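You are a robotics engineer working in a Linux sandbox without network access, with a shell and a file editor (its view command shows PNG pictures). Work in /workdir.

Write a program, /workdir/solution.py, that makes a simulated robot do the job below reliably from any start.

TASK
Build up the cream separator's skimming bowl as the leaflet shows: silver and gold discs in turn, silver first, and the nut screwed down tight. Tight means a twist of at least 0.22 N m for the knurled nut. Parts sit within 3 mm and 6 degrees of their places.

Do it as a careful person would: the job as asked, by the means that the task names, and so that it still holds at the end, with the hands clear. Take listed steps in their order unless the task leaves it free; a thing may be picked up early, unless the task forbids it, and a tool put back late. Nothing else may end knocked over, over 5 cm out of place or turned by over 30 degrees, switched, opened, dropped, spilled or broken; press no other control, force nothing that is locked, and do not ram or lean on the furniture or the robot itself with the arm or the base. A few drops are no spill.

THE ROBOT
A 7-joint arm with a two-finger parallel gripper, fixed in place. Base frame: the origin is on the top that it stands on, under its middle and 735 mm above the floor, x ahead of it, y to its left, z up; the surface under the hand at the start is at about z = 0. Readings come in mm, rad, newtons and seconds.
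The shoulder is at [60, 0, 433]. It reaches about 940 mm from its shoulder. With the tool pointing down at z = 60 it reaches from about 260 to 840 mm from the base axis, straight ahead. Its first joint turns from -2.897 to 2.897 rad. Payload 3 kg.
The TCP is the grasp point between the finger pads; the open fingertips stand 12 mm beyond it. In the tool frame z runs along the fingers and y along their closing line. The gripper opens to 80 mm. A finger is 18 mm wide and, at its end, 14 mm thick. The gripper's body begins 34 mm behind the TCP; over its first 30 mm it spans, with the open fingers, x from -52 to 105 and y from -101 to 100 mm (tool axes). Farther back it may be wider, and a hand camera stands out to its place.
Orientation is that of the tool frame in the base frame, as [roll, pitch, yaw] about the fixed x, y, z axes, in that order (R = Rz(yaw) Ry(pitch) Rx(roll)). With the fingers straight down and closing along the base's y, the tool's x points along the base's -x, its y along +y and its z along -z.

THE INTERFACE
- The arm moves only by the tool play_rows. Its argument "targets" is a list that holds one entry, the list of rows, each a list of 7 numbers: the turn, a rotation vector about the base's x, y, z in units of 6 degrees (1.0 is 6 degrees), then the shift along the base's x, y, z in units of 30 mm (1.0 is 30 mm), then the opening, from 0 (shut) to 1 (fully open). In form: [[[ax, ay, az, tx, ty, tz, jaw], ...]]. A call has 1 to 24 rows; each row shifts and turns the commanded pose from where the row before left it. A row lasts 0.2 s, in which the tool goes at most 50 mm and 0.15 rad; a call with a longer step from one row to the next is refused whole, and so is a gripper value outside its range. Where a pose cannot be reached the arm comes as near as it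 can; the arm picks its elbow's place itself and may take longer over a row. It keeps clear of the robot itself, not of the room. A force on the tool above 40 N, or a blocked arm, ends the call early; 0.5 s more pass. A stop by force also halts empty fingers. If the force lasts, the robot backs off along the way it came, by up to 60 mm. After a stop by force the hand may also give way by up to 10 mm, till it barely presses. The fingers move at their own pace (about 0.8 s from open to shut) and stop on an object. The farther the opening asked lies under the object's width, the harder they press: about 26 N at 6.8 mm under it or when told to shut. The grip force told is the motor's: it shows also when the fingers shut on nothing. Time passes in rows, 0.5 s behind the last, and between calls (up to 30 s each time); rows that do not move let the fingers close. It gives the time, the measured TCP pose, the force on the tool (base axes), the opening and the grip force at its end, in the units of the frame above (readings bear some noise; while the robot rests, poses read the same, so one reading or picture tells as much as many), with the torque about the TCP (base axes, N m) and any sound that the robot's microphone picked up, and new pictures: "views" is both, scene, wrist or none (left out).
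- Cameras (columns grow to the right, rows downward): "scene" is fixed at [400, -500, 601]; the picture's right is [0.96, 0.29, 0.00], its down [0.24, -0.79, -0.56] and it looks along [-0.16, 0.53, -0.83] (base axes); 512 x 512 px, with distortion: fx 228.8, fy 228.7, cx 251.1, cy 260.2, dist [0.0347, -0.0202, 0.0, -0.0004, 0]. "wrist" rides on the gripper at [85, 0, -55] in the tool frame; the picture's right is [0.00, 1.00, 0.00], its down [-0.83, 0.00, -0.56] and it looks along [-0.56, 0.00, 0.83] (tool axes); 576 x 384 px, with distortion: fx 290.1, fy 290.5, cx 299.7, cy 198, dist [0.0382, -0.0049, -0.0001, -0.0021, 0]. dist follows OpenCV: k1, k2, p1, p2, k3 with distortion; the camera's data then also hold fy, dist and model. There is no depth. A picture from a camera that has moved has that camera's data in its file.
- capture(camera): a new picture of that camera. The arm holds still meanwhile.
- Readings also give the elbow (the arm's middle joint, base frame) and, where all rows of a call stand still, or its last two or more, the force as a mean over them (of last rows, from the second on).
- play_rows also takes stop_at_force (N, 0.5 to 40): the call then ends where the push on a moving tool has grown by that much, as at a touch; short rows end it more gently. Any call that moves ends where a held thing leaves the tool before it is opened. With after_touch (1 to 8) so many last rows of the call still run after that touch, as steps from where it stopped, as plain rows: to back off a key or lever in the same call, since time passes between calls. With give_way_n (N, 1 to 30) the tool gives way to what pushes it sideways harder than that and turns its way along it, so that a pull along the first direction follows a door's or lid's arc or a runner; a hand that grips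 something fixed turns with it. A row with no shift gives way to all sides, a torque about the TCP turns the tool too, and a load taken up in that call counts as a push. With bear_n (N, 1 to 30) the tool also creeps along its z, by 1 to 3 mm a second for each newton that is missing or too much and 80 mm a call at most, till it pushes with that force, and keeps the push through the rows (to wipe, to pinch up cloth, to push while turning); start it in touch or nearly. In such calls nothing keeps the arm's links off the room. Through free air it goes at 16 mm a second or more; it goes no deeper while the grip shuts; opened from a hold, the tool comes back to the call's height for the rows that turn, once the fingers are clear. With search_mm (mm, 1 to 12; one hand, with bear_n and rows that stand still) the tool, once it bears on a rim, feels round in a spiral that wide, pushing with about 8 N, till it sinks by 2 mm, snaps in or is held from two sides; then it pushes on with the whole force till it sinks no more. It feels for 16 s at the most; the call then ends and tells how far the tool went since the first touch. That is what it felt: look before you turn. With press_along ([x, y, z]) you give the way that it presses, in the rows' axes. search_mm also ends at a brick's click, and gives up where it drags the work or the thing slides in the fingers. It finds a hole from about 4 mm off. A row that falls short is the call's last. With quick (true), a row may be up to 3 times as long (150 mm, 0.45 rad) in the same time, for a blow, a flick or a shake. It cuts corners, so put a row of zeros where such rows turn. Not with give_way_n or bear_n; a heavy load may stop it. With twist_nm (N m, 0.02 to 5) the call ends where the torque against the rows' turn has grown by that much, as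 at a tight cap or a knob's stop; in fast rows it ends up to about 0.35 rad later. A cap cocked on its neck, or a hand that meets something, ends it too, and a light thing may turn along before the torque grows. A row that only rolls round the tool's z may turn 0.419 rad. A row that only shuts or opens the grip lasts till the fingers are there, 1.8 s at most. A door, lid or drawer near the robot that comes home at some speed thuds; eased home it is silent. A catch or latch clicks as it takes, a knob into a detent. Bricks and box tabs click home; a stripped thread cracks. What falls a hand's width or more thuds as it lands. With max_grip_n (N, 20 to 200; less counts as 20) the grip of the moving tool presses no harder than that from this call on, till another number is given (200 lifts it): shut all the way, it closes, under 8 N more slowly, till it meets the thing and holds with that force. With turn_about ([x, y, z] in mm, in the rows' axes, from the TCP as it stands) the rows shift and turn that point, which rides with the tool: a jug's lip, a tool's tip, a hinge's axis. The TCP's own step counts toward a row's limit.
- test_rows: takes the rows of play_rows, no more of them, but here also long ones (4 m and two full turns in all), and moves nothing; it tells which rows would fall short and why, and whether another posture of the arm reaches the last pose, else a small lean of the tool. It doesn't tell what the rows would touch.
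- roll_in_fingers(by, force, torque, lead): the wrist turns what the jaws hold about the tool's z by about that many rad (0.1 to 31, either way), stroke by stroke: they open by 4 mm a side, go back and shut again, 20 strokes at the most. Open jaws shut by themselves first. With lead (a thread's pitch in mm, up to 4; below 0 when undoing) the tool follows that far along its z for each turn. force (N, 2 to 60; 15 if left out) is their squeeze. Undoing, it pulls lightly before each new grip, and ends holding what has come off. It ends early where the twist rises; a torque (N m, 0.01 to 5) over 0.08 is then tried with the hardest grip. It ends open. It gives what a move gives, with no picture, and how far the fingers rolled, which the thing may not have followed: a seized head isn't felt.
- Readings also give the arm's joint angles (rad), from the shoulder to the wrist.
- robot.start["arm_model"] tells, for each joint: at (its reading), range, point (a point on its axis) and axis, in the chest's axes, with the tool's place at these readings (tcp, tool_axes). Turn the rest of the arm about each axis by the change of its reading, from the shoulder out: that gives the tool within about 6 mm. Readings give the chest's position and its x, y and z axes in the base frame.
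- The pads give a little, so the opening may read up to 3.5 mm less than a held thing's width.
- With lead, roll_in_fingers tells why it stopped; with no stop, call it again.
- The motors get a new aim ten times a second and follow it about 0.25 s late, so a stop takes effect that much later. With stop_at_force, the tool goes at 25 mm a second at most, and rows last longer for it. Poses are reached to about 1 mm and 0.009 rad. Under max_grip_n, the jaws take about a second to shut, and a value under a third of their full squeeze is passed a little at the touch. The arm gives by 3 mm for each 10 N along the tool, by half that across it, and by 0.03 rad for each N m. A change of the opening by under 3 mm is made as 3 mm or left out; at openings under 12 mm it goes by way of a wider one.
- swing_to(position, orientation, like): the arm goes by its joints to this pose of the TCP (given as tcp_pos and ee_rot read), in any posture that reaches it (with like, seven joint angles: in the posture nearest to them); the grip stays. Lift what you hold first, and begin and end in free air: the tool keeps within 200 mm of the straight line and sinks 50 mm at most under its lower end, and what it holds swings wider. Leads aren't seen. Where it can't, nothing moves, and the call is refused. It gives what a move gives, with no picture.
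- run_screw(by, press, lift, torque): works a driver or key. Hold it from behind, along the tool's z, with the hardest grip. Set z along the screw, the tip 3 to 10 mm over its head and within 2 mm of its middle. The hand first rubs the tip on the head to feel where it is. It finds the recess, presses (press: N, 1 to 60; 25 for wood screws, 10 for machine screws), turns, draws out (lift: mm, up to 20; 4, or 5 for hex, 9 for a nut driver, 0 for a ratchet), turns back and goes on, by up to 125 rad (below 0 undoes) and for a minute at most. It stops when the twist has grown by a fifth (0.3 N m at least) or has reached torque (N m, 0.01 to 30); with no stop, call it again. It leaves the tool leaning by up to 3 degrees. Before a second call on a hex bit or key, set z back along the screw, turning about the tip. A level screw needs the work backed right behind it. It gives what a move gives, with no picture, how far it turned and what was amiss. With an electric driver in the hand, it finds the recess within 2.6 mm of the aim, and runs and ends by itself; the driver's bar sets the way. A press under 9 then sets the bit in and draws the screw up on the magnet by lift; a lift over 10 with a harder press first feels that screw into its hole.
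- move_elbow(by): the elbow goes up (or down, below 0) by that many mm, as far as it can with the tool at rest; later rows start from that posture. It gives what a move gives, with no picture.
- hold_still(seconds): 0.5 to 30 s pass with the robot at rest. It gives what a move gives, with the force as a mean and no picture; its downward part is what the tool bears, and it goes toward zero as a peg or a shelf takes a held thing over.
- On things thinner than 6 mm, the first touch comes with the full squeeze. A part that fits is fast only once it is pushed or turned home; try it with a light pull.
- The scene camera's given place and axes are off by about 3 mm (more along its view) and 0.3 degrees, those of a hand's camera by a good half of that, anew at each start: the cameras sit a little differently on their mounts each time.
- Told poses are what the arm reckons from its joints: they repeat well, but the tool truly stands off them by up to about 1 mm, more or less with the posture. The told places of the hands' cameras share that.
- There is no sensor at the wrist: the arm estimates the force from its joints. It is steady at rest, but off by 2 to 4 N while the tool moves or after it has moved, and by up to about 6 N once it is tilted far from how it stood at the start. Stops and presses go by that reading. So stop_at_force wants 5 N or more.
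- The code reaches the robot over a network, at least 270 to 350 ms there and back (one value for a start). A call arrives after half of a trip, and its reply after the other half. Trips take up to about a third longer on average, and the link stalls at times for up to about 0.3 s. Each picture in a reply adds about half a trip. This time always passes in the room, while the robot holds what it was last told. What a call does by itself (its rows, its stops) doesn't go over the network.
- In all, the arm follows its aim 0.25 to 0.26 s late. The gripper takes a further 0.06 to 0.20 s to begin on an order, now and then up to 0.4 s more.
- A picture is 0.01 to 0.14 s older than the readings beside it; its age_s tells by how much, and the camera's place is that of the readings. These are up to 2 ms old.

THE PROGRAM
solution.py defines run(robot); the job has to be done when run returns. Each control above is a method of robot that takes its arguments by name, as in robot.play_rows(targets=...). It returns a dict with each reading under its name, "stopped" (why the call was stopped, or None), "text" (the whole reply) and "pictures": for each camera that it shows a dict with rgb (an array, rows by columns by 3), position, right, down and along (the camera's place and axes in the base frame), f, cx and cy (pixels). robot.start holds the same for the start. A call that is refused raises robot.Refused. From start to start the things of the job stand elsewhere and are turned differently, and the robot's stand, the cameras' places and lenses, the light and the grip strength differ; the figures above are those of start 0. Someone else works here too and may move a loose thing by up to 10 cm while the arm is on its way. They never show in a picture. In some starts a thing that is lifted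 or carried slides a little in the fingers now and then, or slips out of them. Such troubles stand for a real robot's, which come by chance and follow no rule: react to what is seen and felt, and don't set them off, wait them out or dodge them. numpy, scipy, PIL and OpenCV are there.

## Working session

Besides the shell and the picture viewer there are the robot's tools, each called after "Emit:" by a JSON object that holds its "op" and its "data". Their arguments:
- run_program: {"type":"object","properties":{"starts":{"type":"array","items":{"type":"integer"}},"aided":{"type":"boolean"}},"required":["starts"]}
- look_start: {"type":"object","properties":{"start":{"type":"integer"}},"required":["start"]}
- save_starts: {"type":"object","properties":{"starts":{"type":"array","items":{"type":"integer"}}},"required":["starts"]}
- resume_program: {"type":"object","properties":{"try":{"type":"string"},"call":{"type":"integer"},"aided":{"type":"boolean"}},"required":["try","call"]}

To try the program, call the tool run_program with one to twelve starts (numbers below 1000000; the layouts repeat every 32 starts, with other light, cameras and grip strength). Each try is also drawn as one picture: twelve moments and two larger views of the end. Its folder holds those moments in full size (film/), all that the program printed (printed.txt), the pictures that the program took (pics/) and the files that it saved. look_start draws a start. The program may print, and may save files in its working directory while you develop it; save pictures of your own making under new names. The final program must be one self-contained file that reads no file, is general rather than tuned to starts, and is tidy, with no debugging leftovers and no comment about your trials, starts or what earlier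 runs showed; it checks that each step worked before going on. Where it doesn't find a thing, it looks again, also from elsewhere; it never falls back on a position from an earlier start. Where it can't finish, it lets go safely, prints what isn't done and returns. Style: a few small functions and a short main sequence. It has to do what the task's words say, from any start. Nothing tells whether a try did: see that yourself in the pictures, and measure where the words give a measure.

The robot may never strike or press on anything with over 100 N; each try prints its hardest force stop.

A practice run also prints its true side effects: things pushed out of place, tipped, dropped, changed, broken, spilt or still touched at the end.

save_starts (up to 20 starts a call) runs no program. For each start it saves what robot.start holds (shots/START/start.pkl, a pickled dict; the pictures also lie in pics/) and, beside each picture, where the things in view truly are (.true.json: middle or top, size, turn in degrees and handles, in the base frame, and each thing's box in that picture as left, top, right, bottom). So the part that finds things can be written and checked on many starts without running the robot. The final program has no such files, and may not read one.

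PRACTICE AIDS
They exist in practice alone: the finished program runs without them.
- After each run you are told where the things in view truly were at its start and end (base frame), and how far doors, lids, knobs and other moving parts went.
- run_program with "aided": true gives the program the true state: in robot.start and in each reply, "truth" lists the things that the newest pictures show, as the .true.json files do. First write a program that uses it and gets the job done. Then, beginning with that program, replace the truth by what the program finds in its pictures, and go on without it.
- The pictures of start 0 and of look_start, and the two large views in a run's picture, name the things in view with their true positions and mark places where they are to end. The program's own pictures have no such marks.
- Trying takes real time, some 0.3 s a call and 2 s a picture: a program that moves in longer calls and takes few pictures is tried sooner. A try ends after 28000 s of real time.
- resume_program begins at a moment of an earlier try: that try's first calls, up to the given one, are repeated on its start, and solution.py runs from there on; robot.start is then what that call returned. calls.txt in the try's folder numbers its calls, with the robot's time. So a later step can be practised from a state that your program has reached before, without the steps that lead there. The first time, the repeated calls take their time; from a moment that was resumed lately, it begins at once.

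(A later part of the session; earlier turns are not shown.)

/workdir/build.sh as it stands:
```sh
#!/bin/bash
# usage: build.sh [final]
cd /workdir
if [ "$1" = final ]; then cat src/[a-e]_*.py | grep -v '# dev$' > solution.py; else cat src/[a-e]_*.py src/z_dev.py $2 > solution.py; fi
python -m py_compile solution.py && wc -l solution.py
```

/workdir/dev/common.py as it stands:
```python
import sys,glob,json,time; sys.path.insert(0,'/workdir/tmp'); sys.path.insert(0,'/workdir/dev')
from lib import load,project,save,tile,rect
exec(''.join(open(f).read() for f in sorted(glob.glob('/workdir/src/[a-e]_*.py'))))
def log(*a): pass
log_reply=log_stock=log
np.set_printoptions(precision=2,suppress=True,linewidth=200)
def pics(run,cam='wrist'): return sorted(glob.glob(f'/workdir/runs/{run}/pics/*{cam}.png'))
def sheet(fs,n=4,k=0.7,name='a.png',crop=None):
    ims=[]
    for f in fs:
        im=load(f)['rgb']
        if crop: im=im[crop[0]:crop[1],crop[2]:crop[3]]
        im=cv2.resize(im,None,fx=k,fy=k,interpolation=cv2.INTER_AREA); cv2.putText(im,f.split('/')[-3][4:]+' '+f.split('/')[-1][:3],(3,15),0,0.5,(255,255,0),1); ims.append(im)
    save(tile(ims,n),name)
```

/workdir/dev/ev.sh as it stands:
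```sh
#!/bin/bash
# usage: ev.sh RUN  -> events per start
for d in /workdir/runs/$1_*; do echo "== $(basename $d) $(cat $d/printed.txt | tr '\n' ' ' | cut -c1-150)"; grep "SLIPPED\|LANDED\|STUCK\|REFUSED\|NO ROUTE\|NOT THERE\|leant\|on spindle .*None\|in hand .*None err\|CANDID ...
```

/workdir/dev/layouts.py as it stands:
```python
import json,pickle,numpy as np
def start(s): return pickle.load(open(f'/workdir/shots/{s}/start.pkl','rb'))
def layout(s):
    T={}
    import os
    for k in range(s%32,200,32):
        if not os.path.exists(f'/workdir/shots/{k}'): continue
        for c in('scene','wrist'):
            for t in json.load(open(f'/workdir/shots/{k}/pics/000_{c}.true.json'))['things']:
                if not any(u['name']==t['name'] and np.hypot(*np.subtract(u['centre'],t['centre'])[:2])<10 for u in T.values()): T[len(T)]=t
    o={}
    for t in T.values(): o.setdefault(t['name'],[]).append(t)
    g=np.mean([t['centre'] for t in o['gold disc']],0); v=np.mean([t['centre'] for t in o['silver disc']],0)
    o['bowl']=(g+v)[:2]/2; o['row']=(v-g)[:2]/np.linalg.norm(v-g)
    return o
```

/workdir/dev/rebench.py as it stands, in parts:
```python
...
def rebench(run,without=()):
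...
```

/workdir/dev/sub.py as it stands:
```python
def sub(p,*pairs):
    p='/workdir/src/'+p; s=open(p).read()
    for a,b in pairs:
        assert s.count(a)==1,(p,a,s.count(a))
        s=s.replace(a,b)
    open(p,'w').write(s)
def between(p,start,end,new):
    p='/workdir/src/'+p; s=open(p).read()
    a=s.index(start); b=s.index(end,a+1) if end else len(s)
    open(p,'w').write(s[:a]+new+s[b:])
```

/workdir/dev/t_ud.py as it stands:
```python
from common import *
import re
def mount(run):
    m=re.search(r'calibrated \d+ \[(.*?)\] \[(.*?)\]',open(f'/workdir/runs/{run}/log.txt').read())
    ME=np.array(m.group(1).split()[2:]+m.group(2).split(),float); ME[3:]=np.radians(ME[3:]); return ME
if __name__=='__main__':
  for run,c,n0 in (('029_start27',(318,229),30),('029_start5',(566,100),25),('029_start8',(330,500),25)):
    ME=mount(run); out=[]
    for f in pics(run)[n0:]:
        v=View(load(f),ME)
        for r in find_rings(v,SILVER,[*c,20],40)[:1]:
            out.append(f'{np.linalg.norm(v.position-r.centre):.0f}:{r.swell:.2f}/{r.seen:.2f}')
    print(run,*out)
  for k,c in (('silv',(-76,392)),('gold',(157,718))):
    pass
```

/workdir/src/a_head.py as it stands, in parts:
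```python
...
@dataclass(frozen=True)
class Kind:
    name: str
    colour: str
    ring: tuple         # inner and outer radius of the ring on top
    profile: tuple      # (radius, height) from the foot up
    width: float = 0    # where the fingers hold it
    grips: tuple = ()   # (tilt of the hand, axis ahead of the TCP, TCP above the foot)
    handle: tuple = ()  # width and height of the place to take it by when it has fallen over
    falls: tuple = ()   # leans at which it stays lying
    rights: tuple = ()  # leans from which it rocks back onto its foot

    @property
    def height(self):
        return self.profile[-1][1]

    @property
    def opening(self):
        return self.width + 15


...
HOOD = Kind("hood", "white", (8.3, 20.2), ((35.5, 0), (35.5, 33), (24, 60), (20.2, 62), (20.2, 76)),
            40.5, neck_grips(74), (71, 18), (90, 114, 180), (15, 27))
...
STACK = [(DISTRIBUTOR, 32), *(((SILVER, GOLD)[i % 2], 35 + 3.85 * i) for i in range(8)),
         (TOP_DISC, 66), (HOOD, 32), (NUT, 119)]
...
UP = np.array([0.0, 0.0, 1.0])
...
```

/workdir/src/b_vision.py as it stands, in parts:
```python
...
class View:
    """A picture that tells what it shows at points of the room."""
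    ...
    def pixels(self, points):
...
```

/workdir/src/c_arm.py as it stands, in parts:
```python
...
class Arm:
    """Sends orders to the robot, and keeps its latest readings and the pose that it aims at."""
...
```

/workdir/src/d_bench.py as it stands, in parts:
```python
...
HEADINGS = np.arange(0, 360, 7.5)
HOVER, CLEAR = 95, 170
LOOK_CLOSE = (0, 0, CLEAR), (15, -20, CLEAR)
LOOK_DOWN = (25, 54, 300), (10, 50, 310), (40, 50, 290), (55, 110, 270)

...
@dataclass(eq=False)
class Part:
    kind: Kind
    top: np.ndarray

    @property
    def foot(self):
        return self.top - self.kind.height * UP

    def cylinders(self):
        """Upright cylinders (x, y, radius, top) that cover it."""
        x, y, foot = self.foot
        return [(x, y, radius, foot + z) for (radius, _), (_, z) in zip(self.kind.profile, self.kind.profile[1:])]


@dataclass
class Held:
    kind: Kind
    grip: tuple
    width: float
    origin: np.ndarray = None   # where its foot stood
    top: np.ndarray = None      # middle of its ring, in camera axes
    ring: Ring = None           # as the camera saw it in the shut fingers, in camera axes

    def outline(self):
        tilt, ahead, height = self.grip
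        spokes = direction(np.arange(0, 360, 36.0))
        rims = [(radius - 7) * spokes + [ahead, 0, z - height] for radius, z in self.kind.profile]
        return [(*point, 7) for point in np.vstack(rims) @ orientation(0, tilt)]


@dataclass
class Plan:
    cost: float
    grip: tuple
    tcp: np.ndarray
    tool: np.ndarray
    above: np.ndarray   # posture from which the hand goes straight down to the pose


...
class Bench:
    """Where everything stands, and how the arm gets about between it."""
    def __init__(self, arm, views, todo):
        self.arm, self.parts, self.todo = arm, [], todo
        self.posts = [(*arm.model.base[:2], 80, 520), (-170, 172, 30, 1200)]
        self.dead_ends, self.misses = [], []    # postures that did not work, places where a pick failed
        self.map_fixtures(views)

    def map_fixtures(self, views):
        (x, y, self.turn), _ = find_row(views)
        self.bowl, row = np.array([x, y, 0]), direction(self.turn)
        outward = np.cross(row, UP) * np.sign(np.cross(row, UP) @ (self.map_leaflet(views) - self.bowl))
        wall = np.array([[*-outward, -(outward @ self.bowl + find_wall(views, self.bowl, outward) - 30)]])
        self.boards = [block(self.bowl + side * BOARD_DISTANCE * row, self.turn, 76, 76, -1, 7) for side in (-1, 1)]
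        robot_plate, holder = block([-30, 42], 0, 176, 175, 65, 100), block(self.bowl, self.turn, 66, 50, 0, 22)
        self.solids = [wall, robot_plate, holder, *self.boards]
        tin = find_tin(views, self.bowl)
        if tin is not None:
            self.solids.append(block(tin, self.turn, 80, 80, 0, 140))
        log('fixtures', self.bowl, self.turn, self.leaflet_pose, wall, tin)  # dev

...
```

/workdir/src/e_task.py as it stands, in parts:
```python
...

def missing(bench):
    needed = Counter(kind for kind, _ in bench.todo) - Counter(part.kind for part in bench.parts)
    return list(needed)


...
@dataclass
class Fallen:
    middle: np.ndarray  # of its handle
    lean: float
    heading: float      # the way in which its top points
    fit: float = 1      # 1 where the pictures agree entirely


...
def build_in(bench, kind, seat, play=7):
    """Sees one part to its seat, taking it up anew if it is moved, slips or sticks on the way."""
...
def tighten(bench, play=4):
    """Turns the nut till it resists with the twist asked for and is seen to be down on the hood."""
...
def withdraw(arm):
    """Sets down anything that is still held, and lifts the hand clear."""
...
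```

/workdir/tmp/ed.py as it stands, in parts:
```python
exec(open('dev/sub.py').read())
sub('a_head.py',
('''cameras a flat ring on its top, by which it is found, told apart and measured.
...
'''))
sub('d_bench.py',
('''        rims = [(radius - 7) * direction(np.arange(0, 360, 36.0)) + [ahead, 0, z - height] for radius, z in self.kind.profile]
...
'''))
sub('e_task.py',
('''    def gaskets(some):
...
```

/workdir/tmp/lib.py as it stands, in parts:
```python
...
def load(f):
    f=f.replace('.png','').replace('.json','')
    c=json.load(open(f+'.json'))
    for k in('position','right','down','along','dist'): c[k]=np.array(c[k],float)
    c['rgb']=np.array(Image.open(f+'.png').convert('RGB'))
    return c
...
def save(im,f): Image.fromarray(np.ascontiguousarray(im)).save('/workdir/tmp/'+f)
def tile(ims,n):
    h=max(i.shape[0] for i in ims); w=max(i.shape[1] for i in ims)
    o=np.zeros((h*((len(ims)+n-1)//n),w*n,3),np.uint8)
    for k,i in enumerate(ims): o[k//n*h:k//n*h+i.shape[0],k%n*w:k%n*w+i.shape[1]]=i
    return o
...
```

View /workdir/tmp/a.png

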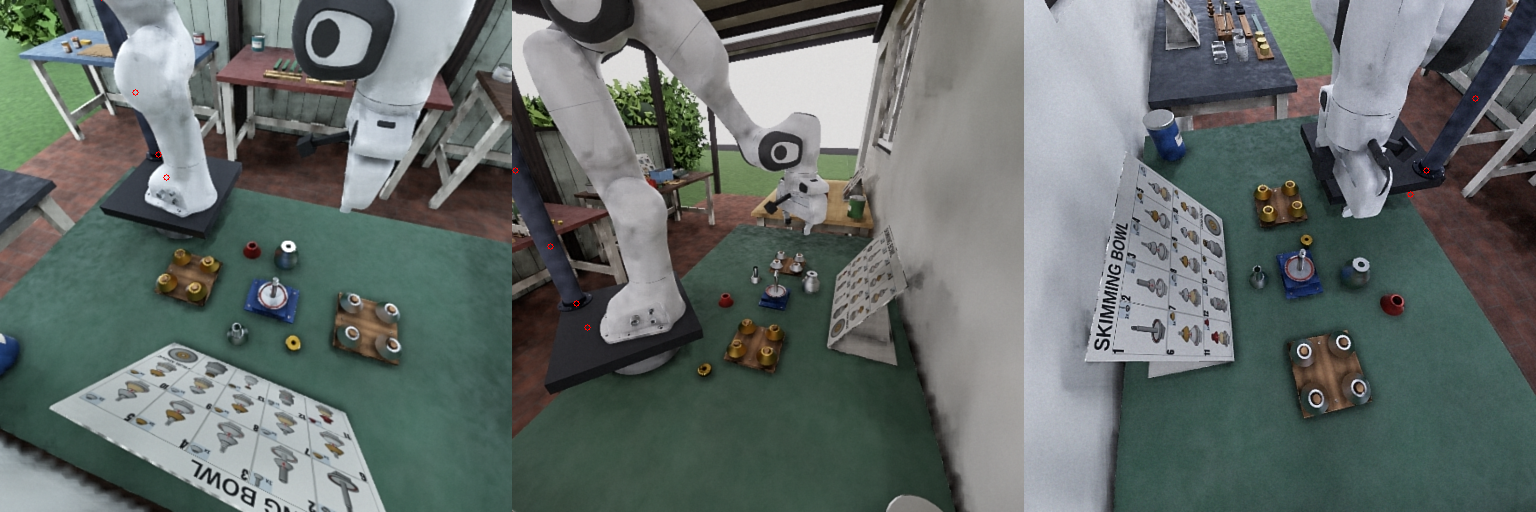

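```bash
cd /workdir; python - <<'EOF'
exec(open('dev/sub.py').read())
sub('d_bench.py',
('''HOVER, CLEAR = 95, 170
LOOK_CLOSE = (0, 0, CLEAR), (15, -20, CLEAR)
''','''HOVER, CLEAR = 95, 170      # how far above a part the hand comes down from; a height that clears the bowl
LOOK_CLOSE = (0, 0, CLEAR), (15, -20, CLEAR)    # given like grips
'''),
('''        self.posts = [(*arm.model.base[:2], 80, 520), (-170, 172, 30, 1200)]
        self.dead_ends, self.misses = [], []    # postures that did not work, places where a pick failed
''','''        self.posts = [(*arm.model.base[:2], 80, 520), (-170, 172, 30, 1200)]    # the robot's column and mast
        self.dead_ends, self.misses = [], []    # postures that did not work, places where a pick failed
'''),
('''class Part:
''','''class Part:
    """An upright part, placed by the middle of its ring."""
'''),
('''class Held:
''','''class Held:
    """What is in the fingers."""
'''),
('''class Plan:
''','''class Plan:
    """A pose of the hand at a part."""
'''),
('''    def map_fixtures(self, views):
''','''    def map_fixtures(self, views):
        """Notes the holder, the boards, the leaflet, the wall behind it and the tin."""
'''))
sub('e_task.py',
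('''def missing(bench):
''','''def missing(bench):
    """The kinds of which fewer are in sight than are still to be built in."""
'''),
('''class Fallen:
''','''class Fallen:
    """The pose of a part that lies on the table."""
'''))
sub('a_head.py',
('''class Kind:
''','''class Kind:
    """The shape of a part, and the ways to hold it."""
'''))
EOF
./build.sh final; cp -r src bak/src_final1; cp solution.py keep/final1.py
python - <<'EOF'
import ast,re,builtins
s=open('/workdir/solution.py').read(); t=ast.parse(s)
names=[n.id for n in ast.walk(t) if isinstance(n,ast.Name) and isinstance(n.ctx,ast.Load)]
attrs=[n.attr for n in ast.walk(t) if isinstance(n,ast.Attribute) and isinstance(n.ctx,ast.Load)]
defs=[n.name for n in ast.walk(t) if isinstance(n,(ast.FunctionDef,ast.ClassDef))]
stores={n.id for n in ast.walk(t) if isinstance(n,ast.Name) and isinstance(n.ctx,ast.Store)}
args={a.arg for n in ast.walk(t) if isinstance(n,ast.arguments) for a in n.args+[x for x in (n.vararg,n.kwarg) if x]}
imps={(a.asname or a.name) for n in ast.walk(t) if isinstance(n,(ast.Import,ast.ImportFrom)) for a in n.names}
print('unused defs',[d for d in defs if d not in names+attrs])
print('unused names',[d for d in stores|imps if d not in names+attrs])
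print('unused attrs',{n.attr for n in ast.walk(t) if isinstance(n,ast.Attribute) and isinstance(n.ctx,ast.Store)}-set(attrs))
print('undefined',set(names)-set(defs)-stores-args-imps-set(dir(builtins))-{'trouble'})
print('longest functions',sorted(((n.end_lineno-n.lineno+1,n.name) for n in ast.walk(t) if isinstance(n,ast.FunctionDef)),reverse=True)[:5])
print('max line',max(map(len,s.split('\n'))), re.findall(r'.*(?:log\(|truth|open\(|# dev|pickle).*',s))
EOF
```

```text
1049 solution.py
unused defs ['run', '__init__', '__init__', '__init__', '__init__']
unused names ['_']
unused attrs set()
undefined set()
longest functions [(24, 'fit_ring'), (23, 'turn_over'), (22, 'plan'), (20, 'inverse'), (19, 'survey')]
max line 120 []
```

```bash
cd /workdir; awk '$2>=559 && $2<=561' runs/033_start5/calls.txt; grep "calibrated" runs/033_start5/log.txt; cd dev; python - <<'EOF' > x_cock.py
exec(open('/workdir/dev/rebench.py').read())
b=rebench('033_start5',without=[k for k,_ in STACK]); s=start(5)
L=lambda a: np.array(a).tolist()
print(f'''

def run(robot):
    reply = robot.start
    robot.start = dict(reply, arm_model={ {k:L(v) for k,v in s['arm_model'].items()} })
    robot.start["chest position"] = {L(s['chest position'])}
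    arm = Arm(robot); arm.opening = arm.width; arm.mount_error = np.array({L(b.arm.mount_error)})
    bench = Bench.__new__(Bench)
    bench.arm, bench.parts, bench.todo, bench.dead_ends, bench.misses = arm, [], [STACK[-1]], [], []
    bench.posts, bench.turn, bench.bowl = [tuple(p) for p in {L(b.posts)}], {b.turn}, np.array({L(b.bowl)})
    bench.leaflet = np.array({L(b.leaflet)})
    bench.solids = [np.array(a) for a in {[L(a) for a in b.solids]}]
    bench.boards = [np.array(a) for a in {[L(a) for a in b.boards]}]
    bench.posts += Part(HOOD, bench.bowl + 108 * UP).cylinders()
    try:
        build_in(bench, *STACK[-1]); tighten(bench); print("done")
    except Trouble as e:
        print(e)
    withdraw(arm)
''')
EOF
cd ..; grep -c . dev/x_cock.py; ./build.sh dev dev/x_cock.py
```

```text
269 559.4 s play_rows
270 560.4 s play_rows
51 calibrated 9 [467.26 -0.83 -0.7 -0.98 0.23] [-0.06 -0.19 0.08] -0.94 rms 0.66
17
1126 solution.py
```

Emit:
{"op": "resume_program", "data": {"try": "033_start5", "call": 270, "aided": true}}

```text
start 5: the program ran to its end; ended at 937 s after 91 calls; force stops 1, the hardest at 40 N; side effects: none; picture: runs/037_start5/film.png
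truly, at the start (base frame, mm): milk distributor middle [456.0, 149.0, 32.0], turned -116.0 degrees; silver disc middle [643.0, 240.0, 36.0], turned -135.0 degrees; silver disc middle [707.0, 177.0, 36.0], turned -135.0 degrees; silver disc middle [580.0, 177.0, 36.0], turned -135.0 degrees; silver disc middle [643.0, 113.0, 36.0], turned -135.0 degrees; gold disc middle [290.0, -113.0, 36.0], turned -135.0 degrees; gold disc middle [354.0, -177.0, 36.0], turned -135.0 degrees; gold disc middle [226.0, -177.0, 36.0], turned -135.0 degrees; gold disc middle [290.0, -240.0, 36.0], turned -135.0 degrees; top disc middle [285.0, 65.0, 16.0], turned -55.0 degrees; bowl hood middle [623.0, -18.0, 38.0], turned 111.0 degrees; knurled nut middle [126.0, -188.0, 9.0], turned -96.0 degrees; bowl bottom middle [467.0, 0.0, 66.0], turned -135.0 degrees; skimming bowl leaflet middle [696.0, -213.0, 133.0], turned -137.0 degrees
truly, at the end (base frame, mm): bowl hood middle [467.0, -1.0, 70.0], turned 118.0 degrees; knurled nut middle [467.0, 0.0, 117.0], turned -123.0 degrees; bowl bottom middle [467.0, 0.0, 66.0], turned -135.0 degrees; skimming bowl leaflet middle [696.0, -213.0, 133.0], turned -137.0 degrees
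done
```

```bash
cd /workdir; dev/ev.sh 037 175 | head -30; grep -B3 -A2 "passed its limit" runs/037_start5/log.txt | cut -c1-170
```

```text
== 037_start5 done 
564 CANDIDATE nut [197.89 -153.48 10.0] 180 0 0.36
576 FALLEN nut [198.89 -151.48 7.0] 0 0 0.31 (knurled nut (197.00 -150.00 16.00) 147 (-3.00 35.00))
584 WAY nut 0 -> 0 tilts 20 20 slant 0.00 [390.72 183.95 0.0]
596 . at [200.0, -154.7, 26.8] F[0.8, 0.4, -0.3] w51.0 stopped in row 6: the force on the tool passed its limit at 40 N (the readings are from after the stop)  [-1.04 0.65 0.2
598 TAKEN at [200.1, -154.8, 27.3] F[0.2, 1.7, -0.5] w31.8   [199.59 -154.12 24.52]
609 PUT at [393.5, 183.1, 24.7] F[-0.7, 0.2, 0.4] w31.8 stopped in row 18: the force on the tool changed by as much as was asked  [393.25 182.9 14.52]
629 FALLEN nut [382.1 185.7 10.0] 180 0 0.86 None
629 WAY nut 180 -> 90 tilts -30 60 slant 0.00 [390.72 183.95 0.0]
646 TAKEN at [385.5, 187.9, 18.1] F[-1.4, -1.1, 0.8] w33.0   [385.56 187.7 16.93]
660 PUT at [396.8, 187.5, 22.2] F[-1.9, -1.0, 2.8] w33.0   [396.72 187.41 20.7]
681 FALLEN nut [391.2 182.0 16.7] 90 212 0.72 (knurled nut (389.00 182.00 16.00) 90 (-5.00 37.00))
681 WAY nut 90 -> 0 tilts -37.50 52.50 slant 0.26 [390.72 183.95 0.0]
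699 TAKEN at [387.4, 178.2, 23.8] F[1.1, -0.4, -0.8] w32.2   [387.94 178.03 22.83]
701 REFUSED [387.55 178.45 108.45] [0.29 0.42 0.0 2.73 2.39 0.92 -0.0] from [0.42 0.36 -0.04 2.68 2.55 0.61 -2.62]
710 SLIPPED nut at [387.8, 178.4, 59.4] F[1.0, 2.5, -1.6] w0.0 stopped in row 11: the held thing left the tool 
584 WAY nut 0 -> 0 tilts 20 20 slant 0.00 [390.72 183.95 0.0]
588 . at [199.6, -154.1, 119.8] F[0.0, -0.6, -0.6] w51.0   [-0.77 0.16 -0.01 3.02 0.6 0.32 -0.07]
592 . at [199.8, -154.0, 33.0] F[0.1, 0.4, 0.6] w51.0   [-1.03 0.62 0.26 2.82 0.88 0.03 -0.36]
596 . at [200.0, -154.7, 26.8] F[0.8, 0.4, -0.3] w51.0 stopped in row 6: the force on the tool passed its limit at 40 N (the readings are from after the stop)  [-1.04 0.6
598 . at [200.1, -154.8, 27.3] F[0.2, 1.7, -0.5] w31.8   [-1.04 0.65 0.27 2.81 0.88 0.01 -0.37]
598 TAKEN at [200.1, -154.8, 27.3] F[0.2, 1.7, -0.5] w31.8   [199.59 -154.12 24.52]
```

```bash
cd /workdir; ./build.sh final; cmp solution.py keep/final1.py && echo same; ls runs | sed 's/.*start//' | sort -n | uniq | tail -3
```

```text
1049 solution.py
same
90
94
95
```

Emit:
{"op": "run_program", "data": {"starts": [1024,1025,1026,1027,1028,1029,1030,1031,1032,1033,1034]}}

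```text
start 1024: the program ran to its end; ended at 729 s after 278 calls; force stops 0; side effects: none; picture: runs/038_start1024/film.png
truly, at the start (base frame, mm): milk distributor middle [319.0, -349.0, 32.0], turned -85.0 degrees; silver disc middle [675.0, -185.0, 36.0], turned 180.0 degrees; silver disc middle [675.0, -275.0, 36.0], turned 180.0 degrees; silver disc middle [585.0, -185.0, 36.0], turned 180.0 degrees; silver disc middle [585.0, -275.0, 36.0], turned 180.0 degrees; gold disc middle [175.0, -185.0, 36.0], turned 180.0 degrees; gold disc middle [175.0, -275.0, 36.0], turned 180.0 degrees; gold disc middle [85.0, -185.0, 36.0], turned 180.0 degrees; gold disc middle [85.0, -275.0, 36.0], turned 180.0 degrees; top disc middle [278.0, -84.0, 16.0], turned -169.0 degrees; bowl hood middle [387.0, -88.0, 38.0], turned -73.0 degrees; knurled nut middle [458.0, -330.0, 9.0], turned 55.0 degrees; skimming bowl leaflet middle [378.0, -521.0, 133.0], turned 177.0 degrees; bowl bottom middle [380.0, -230.0, 66.0], turned 180.0 degrees
truly, at the end (base frame, mm): bowl hood middle [380.0, -230.0, 70.0], turned -97.0 degrees; knurled nut middle [380.0, -230.0, 117.0], turned 43.0 degrees; bowl bottom middle [380.0, -230.0, 66.0], turned 179.0 degrees; skimming bowl leaflet middle [378.0, -521.0, 133.0], turned 177.0 degrees
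The bowl is built up and its nut is tight.

start 1025: the program ran to its end; ended at 723 s after 271 calls; force stops 0; side effects: none; picture: runs/038_start1025/film.png
truly, at the start (base frame, mm): milk distributor middle [387.0, 472.0, 32.0], turned -28.0 degrees; silver disc middle [235.0, 775.0, 36.0], turned -90.0 degrees; silver disc middle [325.0, 775.0, 36.0], turned -90.0 degrees; silver disc middle [235.0, 685.0, 36.0], turned -90.0 degrees; silver disc middle [325.0, 685.0, 36.0], turned -90.0 degrees; gold disc middle [235.0, 275.0, 36.0], turned -90.0 degrees; gold disc middle [325.0, 275.0, 36.0], turned -90.0 degrees; gold disc middle [235.0, 185.0, 36.0], turned -90.0 degrees; gold disc middle [325.0, 185.0, 36.0], turned -90.0 degrees; top disc middle [138.0, 401.0, 16.0], turned -13.0 degrees; bowl hood middle [392.0, 584.0, 38.0], turned -171.0 degrees; knurled nut middle [187.0, 113.0, 9.0], turned -36.0 degrees; bowl bottom middle [280.0, 480.0, 66.0], turned -90.0 degrees
truly, at the end (base frame, mm): bowl hood middle [280.0, 480.0, 70.0], turned -165.0 degrees; knurled nut middle [280.0, 480.0, 117.0], turned -109.0 degrees; bowl bottom middle [280.0, 480.0, 66.0], turned -91.0 degrees; skimming bowl leaflet middle [563.0, 599.0, 133.0], turned -85.0 degrees
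The bowl is built up and its nut is tight.

start 1026: the program ran to its end; ended at 606 s after 196 calls; force stops 0; side effects: none; picture: runs/038_start1026/film.png
truly, at the start (base frame, mm): milk distributor middle [110.0, 438.0, 32.0], turned -1.0 degrees; silver disc middle [285.0, 725.0, 36.0], turned -90.0 degrees; silver disc middle [375.0, 725.0, 36.0], turned -90.0 degrees; silver disc middle [285.0, 635.0, 36.0], turned -90.0 degrees; silver disc middle [375.0, 635.0, 36.0], turned -90.0 degrees; gold disc middle [285.0, 225.0, 36.0], turned -90.0 degrees; gold disc middle [375.0, 225.0, 36.0], turned -90.0 degrees; gold disc middle [285.0, 135.0, 36.0], turned -90.0 degrees; gold disc middle [375.0, 135.0, 36.0], turned -90.0 degrees; top disc middle [251.0, 538.0, 16.0], turned -69.0 degrees; bowl hood middle [394.0, 534.0, 38.0], turned 172.0 degrees; knurled nut middle [192.0, 370.0, 9.0], turned 126.0 degrees
truly, at the end (base frame, mm): milk distributor middle [292.0, 518.0, 37.0], turned -70.0 degrees; silver disc middle [285.0, 725.0, 36.0], turned -90.0 degrees; silver disc middle [375.0, 725.0, 36.0], turned -90.0 degrees; silver disc middle [285.0, 635.0, 36.0], turned -90.0 degrees; silver disc middle [375.0, 635.0, 36.0], turned -90.0 degrees; gold disc middle [285.0, 225.0, 36.0], turned -90.0 degrees; gold disc middle [375.0, 225.0, 36.0], turned -90.0 degrees; gold disc middle [285.0, 135.0, 36.0], turned -90.0 degrees; gold disc middle [375.0, 135.0, 36.0], turned -90.0 degrees; top disc middle [244.0, 543.0, 16.0], turned -73.0 degrees; bowl hood middle [394.0, 534.0, 38.0], turned 172.0 degrees; knurled nut middle [192.0, 370.0, 9.0], turned 126.0 degrees; bowl bottom middle [330.0, 430.0, 66.0], turned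 -90.0 degrees; skimming bowl leaflet middle [625.0, 418.0, 133.0], turned -97.0 degrees
Stopped: the distributor could not be brought to its seat. Not done: distributor, silver disc, gold disc, silver disc, gold disc, silver disc, gold disc, silver disc, gold disc, top disc, hood, nut, tightening

start 1027: the program ran to its end; ended at 734 s after 277 calls; force stops 0; side effects: none; picture: runs/038_start1027/film.png
truly, at the start (base frame, mm): milk distributor middle [294.0, 653.0, 32.0], turned 2.0 degrees; silver disc middle [285.0, 525.0, 36.0], turned -90.0 degrees; silver disc middle [375.0, 525.0, 36.0], turned -90.0 degrees; silver disc middle [285.0, 435.0, 36.0], turned -90.0 degrees; silver disc middle [375.0, 435.0, 36.0], turned -90.0 degrees; gold disc middle [285.0, 25.0, 36.0], turned -90.0 degrees; gold disc middle [375.0, 25.0, 36.0], turned -90.0 degrees; gold disc middle [285.0, -65.0, 36.0], turned -90.0 degrees; gold disc middle [375.0, -65.0, 36.0], turned -90.0 degrees; top disc middle [107.0, 322.0, 16.0], turned -44.0 degrees; bowl hood middle [511.0, 458.0, 38.0], turned -169.0 degrees; knurled nut middle [488.0, 41.0, 9.0], turned -68.0 degrees; bowl bottom middle [330.0, 230.0, 66.0], turned -90.0 degrees; skimming bowl leaflet middle [641.0, 162.0, 133.0], turned -91.0 degrees
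truly, at the end (base frame, mm): bowl hood middle [331.0, 230.0, 70.0], turned -174.0 degrees; knurled nut middle [330.0, 230.0, 117.0], turned -41.0 degrees; bowl bottom middle [330.0, 230.0, 66.0], turned -91.0 degrees; skimming bowl leaflet middle [641.0, 162.0, 133.0], turned -91.0 degrees
The bowl is built up and its nut is tight.

start 1028: the program ran to its end; ended at 781 s after 298 calls; force stops 0; side effects: none; picture: runs/038_start1028/film.png
truly, at the start (base frame, mm): milk distributor middle [399.0, 358.0, 32.0], turned 106.0 degrees; silver disc middle [235.0, 625.0, 36.0], turned -90.0 degrees; silver disc middle [325.0, 625.0, 36.0], turned -90.0 degrees; silver disc middle [235.0, 535.0, 36.0], turned -90.0 degrees; silver disc middle [325.0, 535.0, 36.0], turned -90.0 degrees; gold disc middle [235.0, 125.0, 36.0], turned -90.0 degrees; gold disc middle [325.0, 125.0, 36.0], turned -90.0 degrees; gold disc middle [235.0, 35.0, 36.0], turned -90.0 degrees; gold disc middle [325.0, 35.0, 36.0], turned -90.0 degrees; top disc middle [90.0, 314.0, 16.0], turned 83.0 degrees; bowl hood middle [436.0, 665.0, 38.0], turned 137.0 degrees; knurled nut middle [327.0, 220.0, 9.0], turned 106.0 degrees
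truly, at the end (base frame, mm): bowl hood middle [280.0, 330.0, 70.0], turned 129.0 degrees; knurled nut middle [280.0, 330.0, 117.0], turned 111.0 degrees; bowl bottom middle [280.0, 330.0, 66.0], turned -91.0 degrees; skimming bowl leaflet middle [584.0, 331.0, 133.0], turned -96.0 degrees
The bowl is built up and its nut is tight.

start 1029: the program ran to its end; ended at 739 s after 278 calls; force stops 0; side effects: none; picture: runs/038_start1029/film.png
truly, at the start (base frame, mm): milk distributor middle [456.0, 149.0, 32.0], turned -116.0 degrees; silver disc middle [643.0, 241.0, 36.0], turned -135.0 degrees; silver disc middle [707.0, 177.0, 36.0], turned -135.0 degrees; silver disc middle [580.0, 177.0, 36.0], turned -135.0 degrees; silver disc middle [643.0, 113.0, 36.0], turned -135.0 degrees; gold disc middle [290.0, -113.0, 36.0], turned -135.0 degrees; gold disc middle [354.0, -177.0, 36.0], turned -135.0 degrees; gold disc middle [226.0, -177.0, 36.0], turned -135.0 degrees; gold disc middle [290.0, -240.0, 36.0], turned -135.0 degrees; top disc middle [285.0, 65.0, 16.0], turned -55.0 degrees; bowl hood middle [623.0, -18.0, 38.0], turned 111.0 degrees; knurled nut middle [126.0, -188.0, 9.0], turned -96.0 degrees; bowl bottom middle [467.0, 0.0, 66.0], turned -135.0 degrees
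truly, at the end (base frame, mm): bowl hood middle [466.0, 1.0, 70.0], turned 109.0 degrees; knurled nut middle [467.0, 0.0, 117.0], turned -39.0 degrees; bowl bottom middle [467.0, 0.0, 66.0], turned -136.0 degrees; skimming bowl leaflet middle [696.0, -213.0, 133.0], turned -137.0 degrees
The bowl is built up and its nut is tight.

start 1030: the program ran to its end; ended at 722 s after 273 calls; force stops 0; side effects: none; picture: runs/038_start1030/film.png
truly, at the start (base frame, mm): milk distributor middle [202.0, 525.0, 32.0], turned 130.0 degrees; silver disc middle [285.0, 775.0, 36.0], turned -90.0 degrees; silver disc middle [375.0, 775.0, 36.0], turned -90.0 degrees; silver disc middle [285.0, 685.0, 36.0], turned -90.0 degrees; silver disc middle [375.0, 685.0, 36.0], turned -90.0 degrees; gold disc middle [285.0, 275.0, 36.0], turned -90.0 degrees; gold disc middle [375.0, 275.0, 36.0], turned -90.0 degrees; gold disc middle [285.0, 185.0, 36.0], turned -90.0 degrees; gold disc middle [375.0, 185.0, 36.0], turned -90.0 degrees; top disc middle [427.0, 546.0, 16.0], turned 77.0 degrees; bowl hood middle [216.0, 379.0, 38.0], turned 146.0 degrees; knurled nut middle [482.0, 378.0, 9.0], turned -159.0 degrees; bowl bottom middle [330.0, 480.0, 66.0], turned -90.0 degrees; skimming bowl leaflet middle [666.0, 492.0, 133.0], turned -90.0 degrees
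truly, at the end (base frame, mm): bowl hood middle [331.0, 480.0, 70.0], turned 138.0 degrees; knurled nut middle [330.0, 480.0, 117.0], turned -149.0 degrees; bowl bottom middle [330.0, 480.0, 66.0], turned -91.0 degrees; skimming bowl leaflet middle [666.0, 492.0, 133.0], turned -90.0 degrees
The bowl is built up and its nut is tight.

start 1031: the program ran to its end; ended at 727 s after 269 calls; force stops 0; side effects: none; picture: runs/038_start1031/film.png
truly, at the start (base frame, mm): milk distributor middle [266.0, 751.0, 32.0], turned 170.0 degrees; silver disc middle [285.0, 625.0, 36.0], turned -90.0 degrees; silver disc middle [375.0, 625.0, 36.0], turned -90.0 degrees; silver disc middle [285.0, 535.0, 36.0], turned -90.0 degrees; silver disc middle [375.0, 535.0, 36.0], turned -90.0 degrees; gold disc middle [285.0, 125.0, 36.0], turned -90.0 degrees; gold disc middle [375.0, 125.0, 36.0], turned -90.0 degrees; gold disc middle [285.0, 35.0, 36.0], turned -90.0 degrees; gold disc middle [375.0, 35.0, 36.0], turned -90.0 degrees; top disc middle [450.0, 277.0, 16.0], turned 146.0 degrees; bowl hood middle [470.0, 509.0, 38.0], turned 72.0 degrees; knurled nut middle [439.0, 376.0, 9.0], turned -54.0 degrees; bowl bottom middle [330.0, 330.0, 66.0], turned -90.0 degrees
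truly, at the end (base frame, mm): bowl hood middle [330.0, 330.0, 70.0], turned 71.0 degrees; knurled nut middle [330.0, 330.0, 117.0], turned -57.0 degrees; bowl bottom middle [330.0, 330.0, 66.0], turned -91.0 degrees; skimming bowl leaflet middle [653.0, 358.0, 133.0], turned -88.0 degrees
The bowl is built up and its nut is tight.

start 1032: the program ran to its end; ended at 726 s after 274 calls; force stops 0; side effects: none; picture: runs/038_start1032/film.png
truly, at the start (base frame, mm): milk distributor middle [142.0, 499.0, 32.0], turned 52.0 degrees; silver disc middle [285.0, 675.0, 36.0], turned -90.0 degrees; silver disc middle [375.0, 675.0, 36.0], turned -90.0 degrees; silver disc middle [285.0, 585.0, 36.0], turned -90.0 degrees; silver disc middle [375.0, 585.0, 36.0], turned -90.0 degrees; gold disc middle [285.0, 175.0, 36.0], turned -90.0 degrees; gold disc middle [375.0, 175.0, 36.0], turned -90.0 degrees; gold disc middle [285.0, 85.0, 36.0], turned -90.0 degrees; gold disc middle [375.0, 85.0, 36.0], turned -90.0 degrees; top disc middle [90.0, 336.0, 16.0], turned -174.0 degrees; bowl hood middle [218.0, 313.0, 38.0], turned -2.0 degrees; knurled nut middle [208.0, 398.0, 9.0], turned 51.0 degrees; bowl bottom middle [330.0, 380.0, 66.0], turned -90.0 degrees; skimming bowl leaflet middle [552.0, 273.0, 133.0], turned -88.0 degrees
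truly, at the end (base frame, mm): bowl hood middle [331.0, 380.0, 70.0], turned -12.0 degrees; knurled nut middle [330.0, 380.0, 117.0], turned 28.0 degrees; bowl bottom middle [330.0, 380.0, 66.0], turned -91.0 degrees; skimming bowl leaflet middle [552.0, 273.0, 133.0], turned -88.0 degrees
The bowl is built up and its nut is tight.

start 1033: the program ran to its end; ended at 729 s after 279 calls; force stops 0; side effects: none; picture: runs/038_start1033/film.png
truly, at the start (base frame, mm): milk distributor middle [354.0, 61.0, 32.0], turned 166.0 degrees; silver disc middle [679.0, 276.0, 36.0], turned -135.0 degrees; silver disc middle [742.0, 212.0, 36.0], turned -135.0 degrees; silver disc middle [615.0, 212.0, 36.0], turned -135.0 degrees; silver disc middle [679.0, 148.0, 36.0], turned -135.0 degrees; gold disc middle [325.0, -78.0, 36.0], turned -135.0 degrees; gold disc middle [389.0, -141.0, 36.0], turned -135.0 degrees; gold disc middle [262.0, -141.0, 36.0], turned -135.0 degrees; gold disc middle [325.0, -205.0, 36.0], turned -135.0 degrees; top disc middle [422.0, 174.0, 16.0], turned -30.0 degrees; bowl hood middle [422.0, -49.0, 38.0], turned -55.0 degrees; knurled nut middle [604.0, 114.0, 9.0], turned -47.0 degrees; skimming bowl leaflet middle [707.0, -61.0, 133.0], turned -142.0 degrees; bowl bottom middle [502.0, 35.0, 66.0], turned -135.0 degrees
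truly, at the end (base frame, mm): bowl hood middle [502.0, 35.0, 70.0], turned -43.0 degrees; knurled nut middle [502.0, 35.0, 117.0], turned -66.0 degrees; bowl bottom middle [502.0, 35.0, 66.0], turned -136.0 degrees; skimming bowl leaflet middle [707.0, -61.0, 133.0], turned -142.0 degrees
The bowl is built up and its nut is tight.

start 1034: the program ran to its end; ended at 415 s after 146 calls; force stops 0; side effects: none; picture: runs/038_start1034/film.png
truly, at the start (base frame, mm): milk distributor middle [338.0, 583.0, 32.0], turned -16.0 degrees; silver disc middle [185.0, 775.0, 36.0], turned -90.0 degrees; silver disc middle [275.0, 775.0, 36.0], turned -90.0 degrees; silver disc middle [185.0, 685.0, 36.0], turned -90.0 degrees; silver disc middle [275.0, 685.0, 36.0], turned -90.0 degrees; gold disc middle [185.0, 275.0, 36.0], turned -90.0 degrees; gold disc middle [275.0, 275.0, 36.0], turned -90.0 degrees; gold disc middle [185.0, 185.0, 36.0], turned -90.0 degrees; gold disc middle [275.0, 185.0, 36.0], turned -90.0 degrees; top disc middle [91.0, 551.0, 16.0], turned 148.0 degrees; bowl hood middle [89.0, 444.0, 38.0], turned 114.0 degrees; knurled nut middle [263.0, 364.0, 9.0], turned 29.0 degrees; bowl bottom middle [230.0, 480.0, 66.0], turned -90.0 degrees
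truly, at the end (base frame, mm): milk distributor middle [230.0, 480.0, 64.0], turned -8.0 degrees; silver disc middle [185.0, 775.0, 36.0], turned -90.0 degrees; silver disc middle [275.0, 775.0, 36.0], turned -90.0 degrees; silver disc middle [230.0, 480.0, 45.0], turned -113.0 degrees; silver disc middle [275.0, 685.0, 36.0], turned -90.0 degrees; gold disc middle [169.0, 442.0, 22.0], turned -3.0 degrees; gold disc middle [275.0, 275.0, 36.0], turned -90.0 degrees; gold disc middle [185.0, 185.0, 36.0], turned -90.0 degrees; gold disc middle [275.0, 185.0, 36.0], turned -90.0 degrees; top disc middle [91.0, 551.0, 16.0], turned 148.0 degrees; bowl hood middle [89.0, 444.0, 38.0], turned 114.0 degrees; knurled nut middle [263.0, 364.0, 9.0], turned 29.0 degrees; bowl bottom middle [230.0, 480.0, 66.0], turned -90.0 degrees
Stopped: a gold disc is not to be found, or cannot be stood up. Not done: gold disc, silver disc, gold disc, silver disc, gold disc, silver disc, gold disc, top disc, hood, nut, tightening
```

```bash
cd /workdir; ls runs/038_start1026/film runs/038_start1026/pics | tr '\n' ' ' | cut -c1-700; echo; cat dev/look.py; cat runs/038_start1026/pics/$(ls runs/038_start1026/pics | grep json | tail -1) | cut -c1-500
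```

```text
runs/038_start1026/film: 00_0s.png 01_28s.png 02_51s.png 03_97s.png 04_127s.png 05_168s.png 06_205s.png 07_257s.png 08_337s.png 09_429s.png 10_512s.png 11_606s.png  runs/038_start1026/pics: 000_scene.json 000_scene.png 000_wrist.json 000_wrist.png 004_wrist.json 004_wrist.png 006_wrist.json 006_wrist.png 009_wrist.json 009_wrist.png 012_wrist.json 012_wrist.png 014_wrist.json 014_wrist.png 018_wrist.json 018_wrist.png 021_wrist.json 021_wrist.png 023_wrist.json 023_wrist.png 026_wrist.json 026_wrist.png 028_wrist.json 028_wrist.png 032_wrist.json 032_wrist.png 036_wrist.json 036_wrist.png 038_wrist.json 038_wrist.png 044_wrist.json 044_wrist.png 046_wrist.json 046_wrist.png 049_wrist.json 04

# usage: look.py run:t0:t1:x:y ...   shows the nearest wrist pictures between those times that have the point in view
from common import *
from t_ud import mount
import re
def timed(run):
    log=[l for l in open(f'/workdir/runs/{run}/log.txt')]
    at=[(int(l.split()[0]),np.array(re.search(r'at \[(.*?)\]',l).group(1).split(','),float)) for l in log if l.split()[1]=='.']
    out=[]; i=0
    for f in pics(run):
        p=load(f); R=np.array([p['right'],p['down'],p['along']]); z=-0.56*R[1]+0.83*R[2]; x=-0.83*R[1]-0.56*R[2]; tcp=p['position']-85*x+55*z
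        while i<len(at)-1 and np.linalg.norm(at[i][1]-tcp)>4: i+=1
        out.append((at[i][0],f,p))
    return out
def pick(run,t0,t1,c,n):
    ME=mount(run); r=[]
    for t,f,p in timed(run):
        if not t0<=t<=t1: continue
        v=View(p,ME); u,w=v.pixels(np.array(c,float))
        if 20<u<556 and 15<w<290: r.append((np.linalg.norm(v.position-c),f,v))
    return sorted(r,key=lambda x:x[0])[:n]
if __name__=='__main__':
    ims=[]
    for a in sys.argv[1:]:
        run,t0,t1,x,y=a.split(':'); c=[float(x),float(y),25]
        got=pick(run,int(t0),int(t1),c,30); print(a,len(got))
        for d,f,v in (got[:1]+got[len(got)//2:][:1]):
            im=v.picture['rgb'].copy(); cv2.circle(im,tuple(int(k) for k in v.pixels(np.array(c))),int(60*290/d),(255,255,0),1)
            cv2.putText(im,a+' '+f[-13:-10],(3,15),0,0.5,(255,255,0),1); ims.append(im)
    save(tile(ims,2),'a.png')
{"position": [376.9, 512.9, 225.4], "right": [-0.1284, -0.9917, 0.0018], "down": [-0.8185, 0.107, 0.5645], "along": [-0.5601, 0.0711, -0.8255], "f": 290.1, "cx": 299.7, "cy": 198.0, "fy": 290.5, "dist": [0.0382, -0.0049, -0.0001, -0.0021, 0], "model": "radial", "age_s": 0.119}
```

```bash
cd /workdir/dev; cat > near.py <<'EOF'
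# usage: near.py run:first:last:x:y:z[:n] ...  crops of wrist pictures (by call number) round a point, nearest first
from common import *
ims=[]
for a in sys.argv[1:]:
    run,c0,c1,x,y,z,*n=a.split(':'); c=np.array([x,y,z],float); got=[]
    for f in pics(run):
        k=int(f.split('/')[-1].split('_')[0])
        if int(c0)<=k<=int(c1):
            v=View(load(f)); u,w=v.pixels(c)
            if 40<u<536 and 30<w<280: got.append((np.linalg.norm(v.position-c),k,v))
    got.sort(key=lambda g:g[0]); n=int(n[0]) if n else 3
    for d,k,v in got[::max(1,len(got)//(2*n))][:n]:
        u,w=v.pixels(c); s=85*290/d
        im=cv2.warpAffine(v.picture['rgb'],np.array([[150/s,0,150-u*150/s],[0,150/s,150-w*150/s]]),(300,300))
        cv2.putText(im,f'{run[9:]} {k}',(3,15),0,0.5,(255,255,0),1); ims.append(im)
save(tile(ims,4),'a.png')
EOF
python near.py 038_start1026:30:60:292:518:37:4 038_start1026:150:196:292:518:37:4 038_start1034:70:146:169:442:22:4; sed -n '26,50p' ../runs/038_start1026/calls.txt | tr '\n' ';'; echo; sed -n '62,82p' ../runs/038_start1034/calls.txt | tr '\n' ';'
```

```text
26 86.6 s play_rows;27 87.7 s play_rows;28 89.4 s play_rows;29 90.4 s play_rows;30 92.9 s play_rows;31 95.1 s swing_to;32 96.7 s play_rows;33 97.8 s play_rows;34 100.5 s swing_to;35 101.5 s play_rows;36 104.8 s swing_to;37 105.9 s play_rows;38 110.8 s swing_to;39 111.8 s play_rows;40 114.2 s swing_to;41 115.2 s play_rows;42 119.5 s swing_to;43 120.6 s play_rows;44 122.7 s play_rows;45 123.7 s play_rows;46 126.9 s swing_to;47 128.0 s play_rows;48 132.3 s swing_to;49 133.4 s play_rows;50 135.7 s play_rows;
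62 156.5 s play_rows;63 158.6 s play_rows;64 159.6 s play_rows;65 161.1 s play_rows;66 163.5 s play_rows;67 166.8 s swing_to;68 167.9 s play_rows;69 170.6 s play_rows;70 172.5 s swing_to;71 173.6 s play_rows;72 178.9 s play_rows;73 181.0 s play_rows;74 182.1 s play_rows;75 184.2 s play_rows;76 185.3 s play_rows;77 187.7 s play_rows;78 189.4 s swing_to;79 191.0 s play_rows;80 192.5 s play_rows;81 193.6 s play_rows;82 196.3 s swing_to;
```

View /workdir/tmp/a.png

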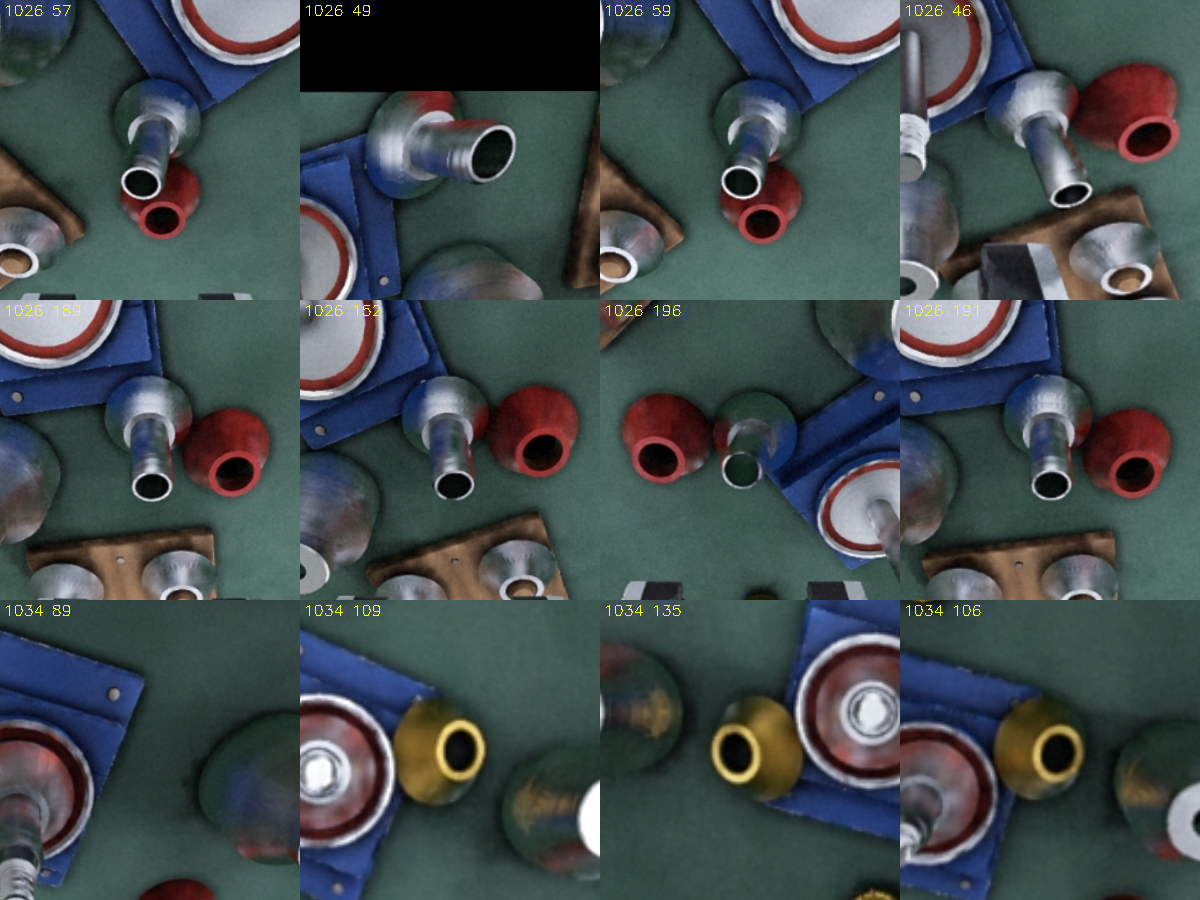

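```bash
cd /workdir; sed -n '82,100p' runs/038_start1034/calls.txt | tr '\n' ';'; ./build.sh
```

```text
82 196.3 s swing_to;83 197.4 s play_rows;84 201.9 s swing_to;85 203.0 s play_rows;86 208.6 s swing_to;87 209.7 s play_rows;88 215.8 s swing_to;89 216.9 s play_rows;90 222.4 s swing_to;91 224.2 s play_rows;92 229.8 s swing_to;93 230.9 s play_rows;94 236.8 s swing_to;95 237.8 s play_rows;96 243.4 s swing_to;97 244.4 s play_rows;98 249.4 s swing_to;99 250.5 s play_rows;100 256.7 s swing_to;1106 solution.py
```

Emit:
{"op": "run_program", "data": {"starts": [1026,1034], "aided": true}}

```text
start 1026: the program ran to its end; ended at 745 s after 278 calls; force stops 0; side effects: none; picture: runs/039_start1026/film.png
truly, at the start (base frame, mm): milk distributor middle [110.0, 438.0, 32.0], turned -1.0 degrees; silver disc middle [285.0, 725.0, 36.0], turned -90.0 degrees; silver disc middle [375.0, 725.0, 36.0], turned -90.0 degrees; silver disc middle [285.0, 635.0, 36.0], turned -90.0 degrees; silver disc middle [375.0, 635.0, 36.0], turned -90.0 degrees; gold disc middle [285.0, 225.0, 36.0], turned -90.0 degrees; gold disc middle [375.0, 225.0, 36.0], turned -90.0 degrees; gold disc middle [285.0, 135.0, 36.0], turned -90.0 degrees; gold disc middle [375.0, 135.0, 36.0], turned -90.0 degrees; top disc middle [251.0, 538.0, 16.0], turned -69.0 degrees; bowl hood middle [394.0, 534.0, 38.0], turned 172.0 degrees; knurled nut middle [192.0, 370.0, 9.0], turned 126.0 degrees
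truly, at the end (base frame, mm): bowl hood middle [330.0, 430.0, 70.0], turned 171.0 degrees; knurled nut middle [330.0, 430.0, 117.0], turned 99.0 degrees; bowl bottom middle [330.0, 430.0, 66.0], turned -91.0 degrees; skimming bowl leaflet middle [625.0, 418.0, 133.0], turned -97.0 degrees
The bowl is built up and its nut is tight.
end t 744.5

start 1034: the program ran to its end; ended at 726 s after 277 calls; force stops 0; side effects: none; picture: runs/039_start1034/film.png
truly, at the start (base frame, mm): milk distributor middle [338.0, 583.0, 32.0], turned -16.0 degrees; silver disc middle [185.0, 775.0, 36.0], turned -90.0 degrees; silver disc middle [275.0, 775.0, 36.0], turned -90.0 degrees; silver disc middle [185.0, 685.0, 36.0], turned -90.0 degrees; silver disc middle [275.0, 685.0, 36.0], turned -90.0 degrees; gold disc middle [185.0, 275.0, 36.0], turned -90.0 degrees; gold disc middle [275.0, 275.0, 36.0], turned -90.0 degrees; gold disc middle [185.0, 185.0, 36.0], turned -90.0 degrees; gold disc middle [275.0, 185.0, 36.0], turned -90.0 degrees; top disc middle [91.0, 551.0, 16.0], turned 148.0 degrees; bowl hood middle [89.0, 444.0, 38.0], turned 114.0 degrees; knurled nut middle [263.0, 364.0, 9.0], turned 29.0 degrees; bowl bottom middle [230.0, 480.0, 66.0], turned -90.0 degrees
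truly, at the end (base frame, mm): bowl hood middle [230.0, 480.0, 70.0], turned 98.0 degrees; knurled nut middle [230.0, 480.0, 117.0], turned 28.0 degrees; bowl bottom middle [230.0, 480.0, 66.0], turned -91.0 degrees; skimming bowl leaflet middle [521.0, 589.0, 133.0], turned -101.0 degrees
The bowl is built up and its nut is tight.
end t 725.5
```

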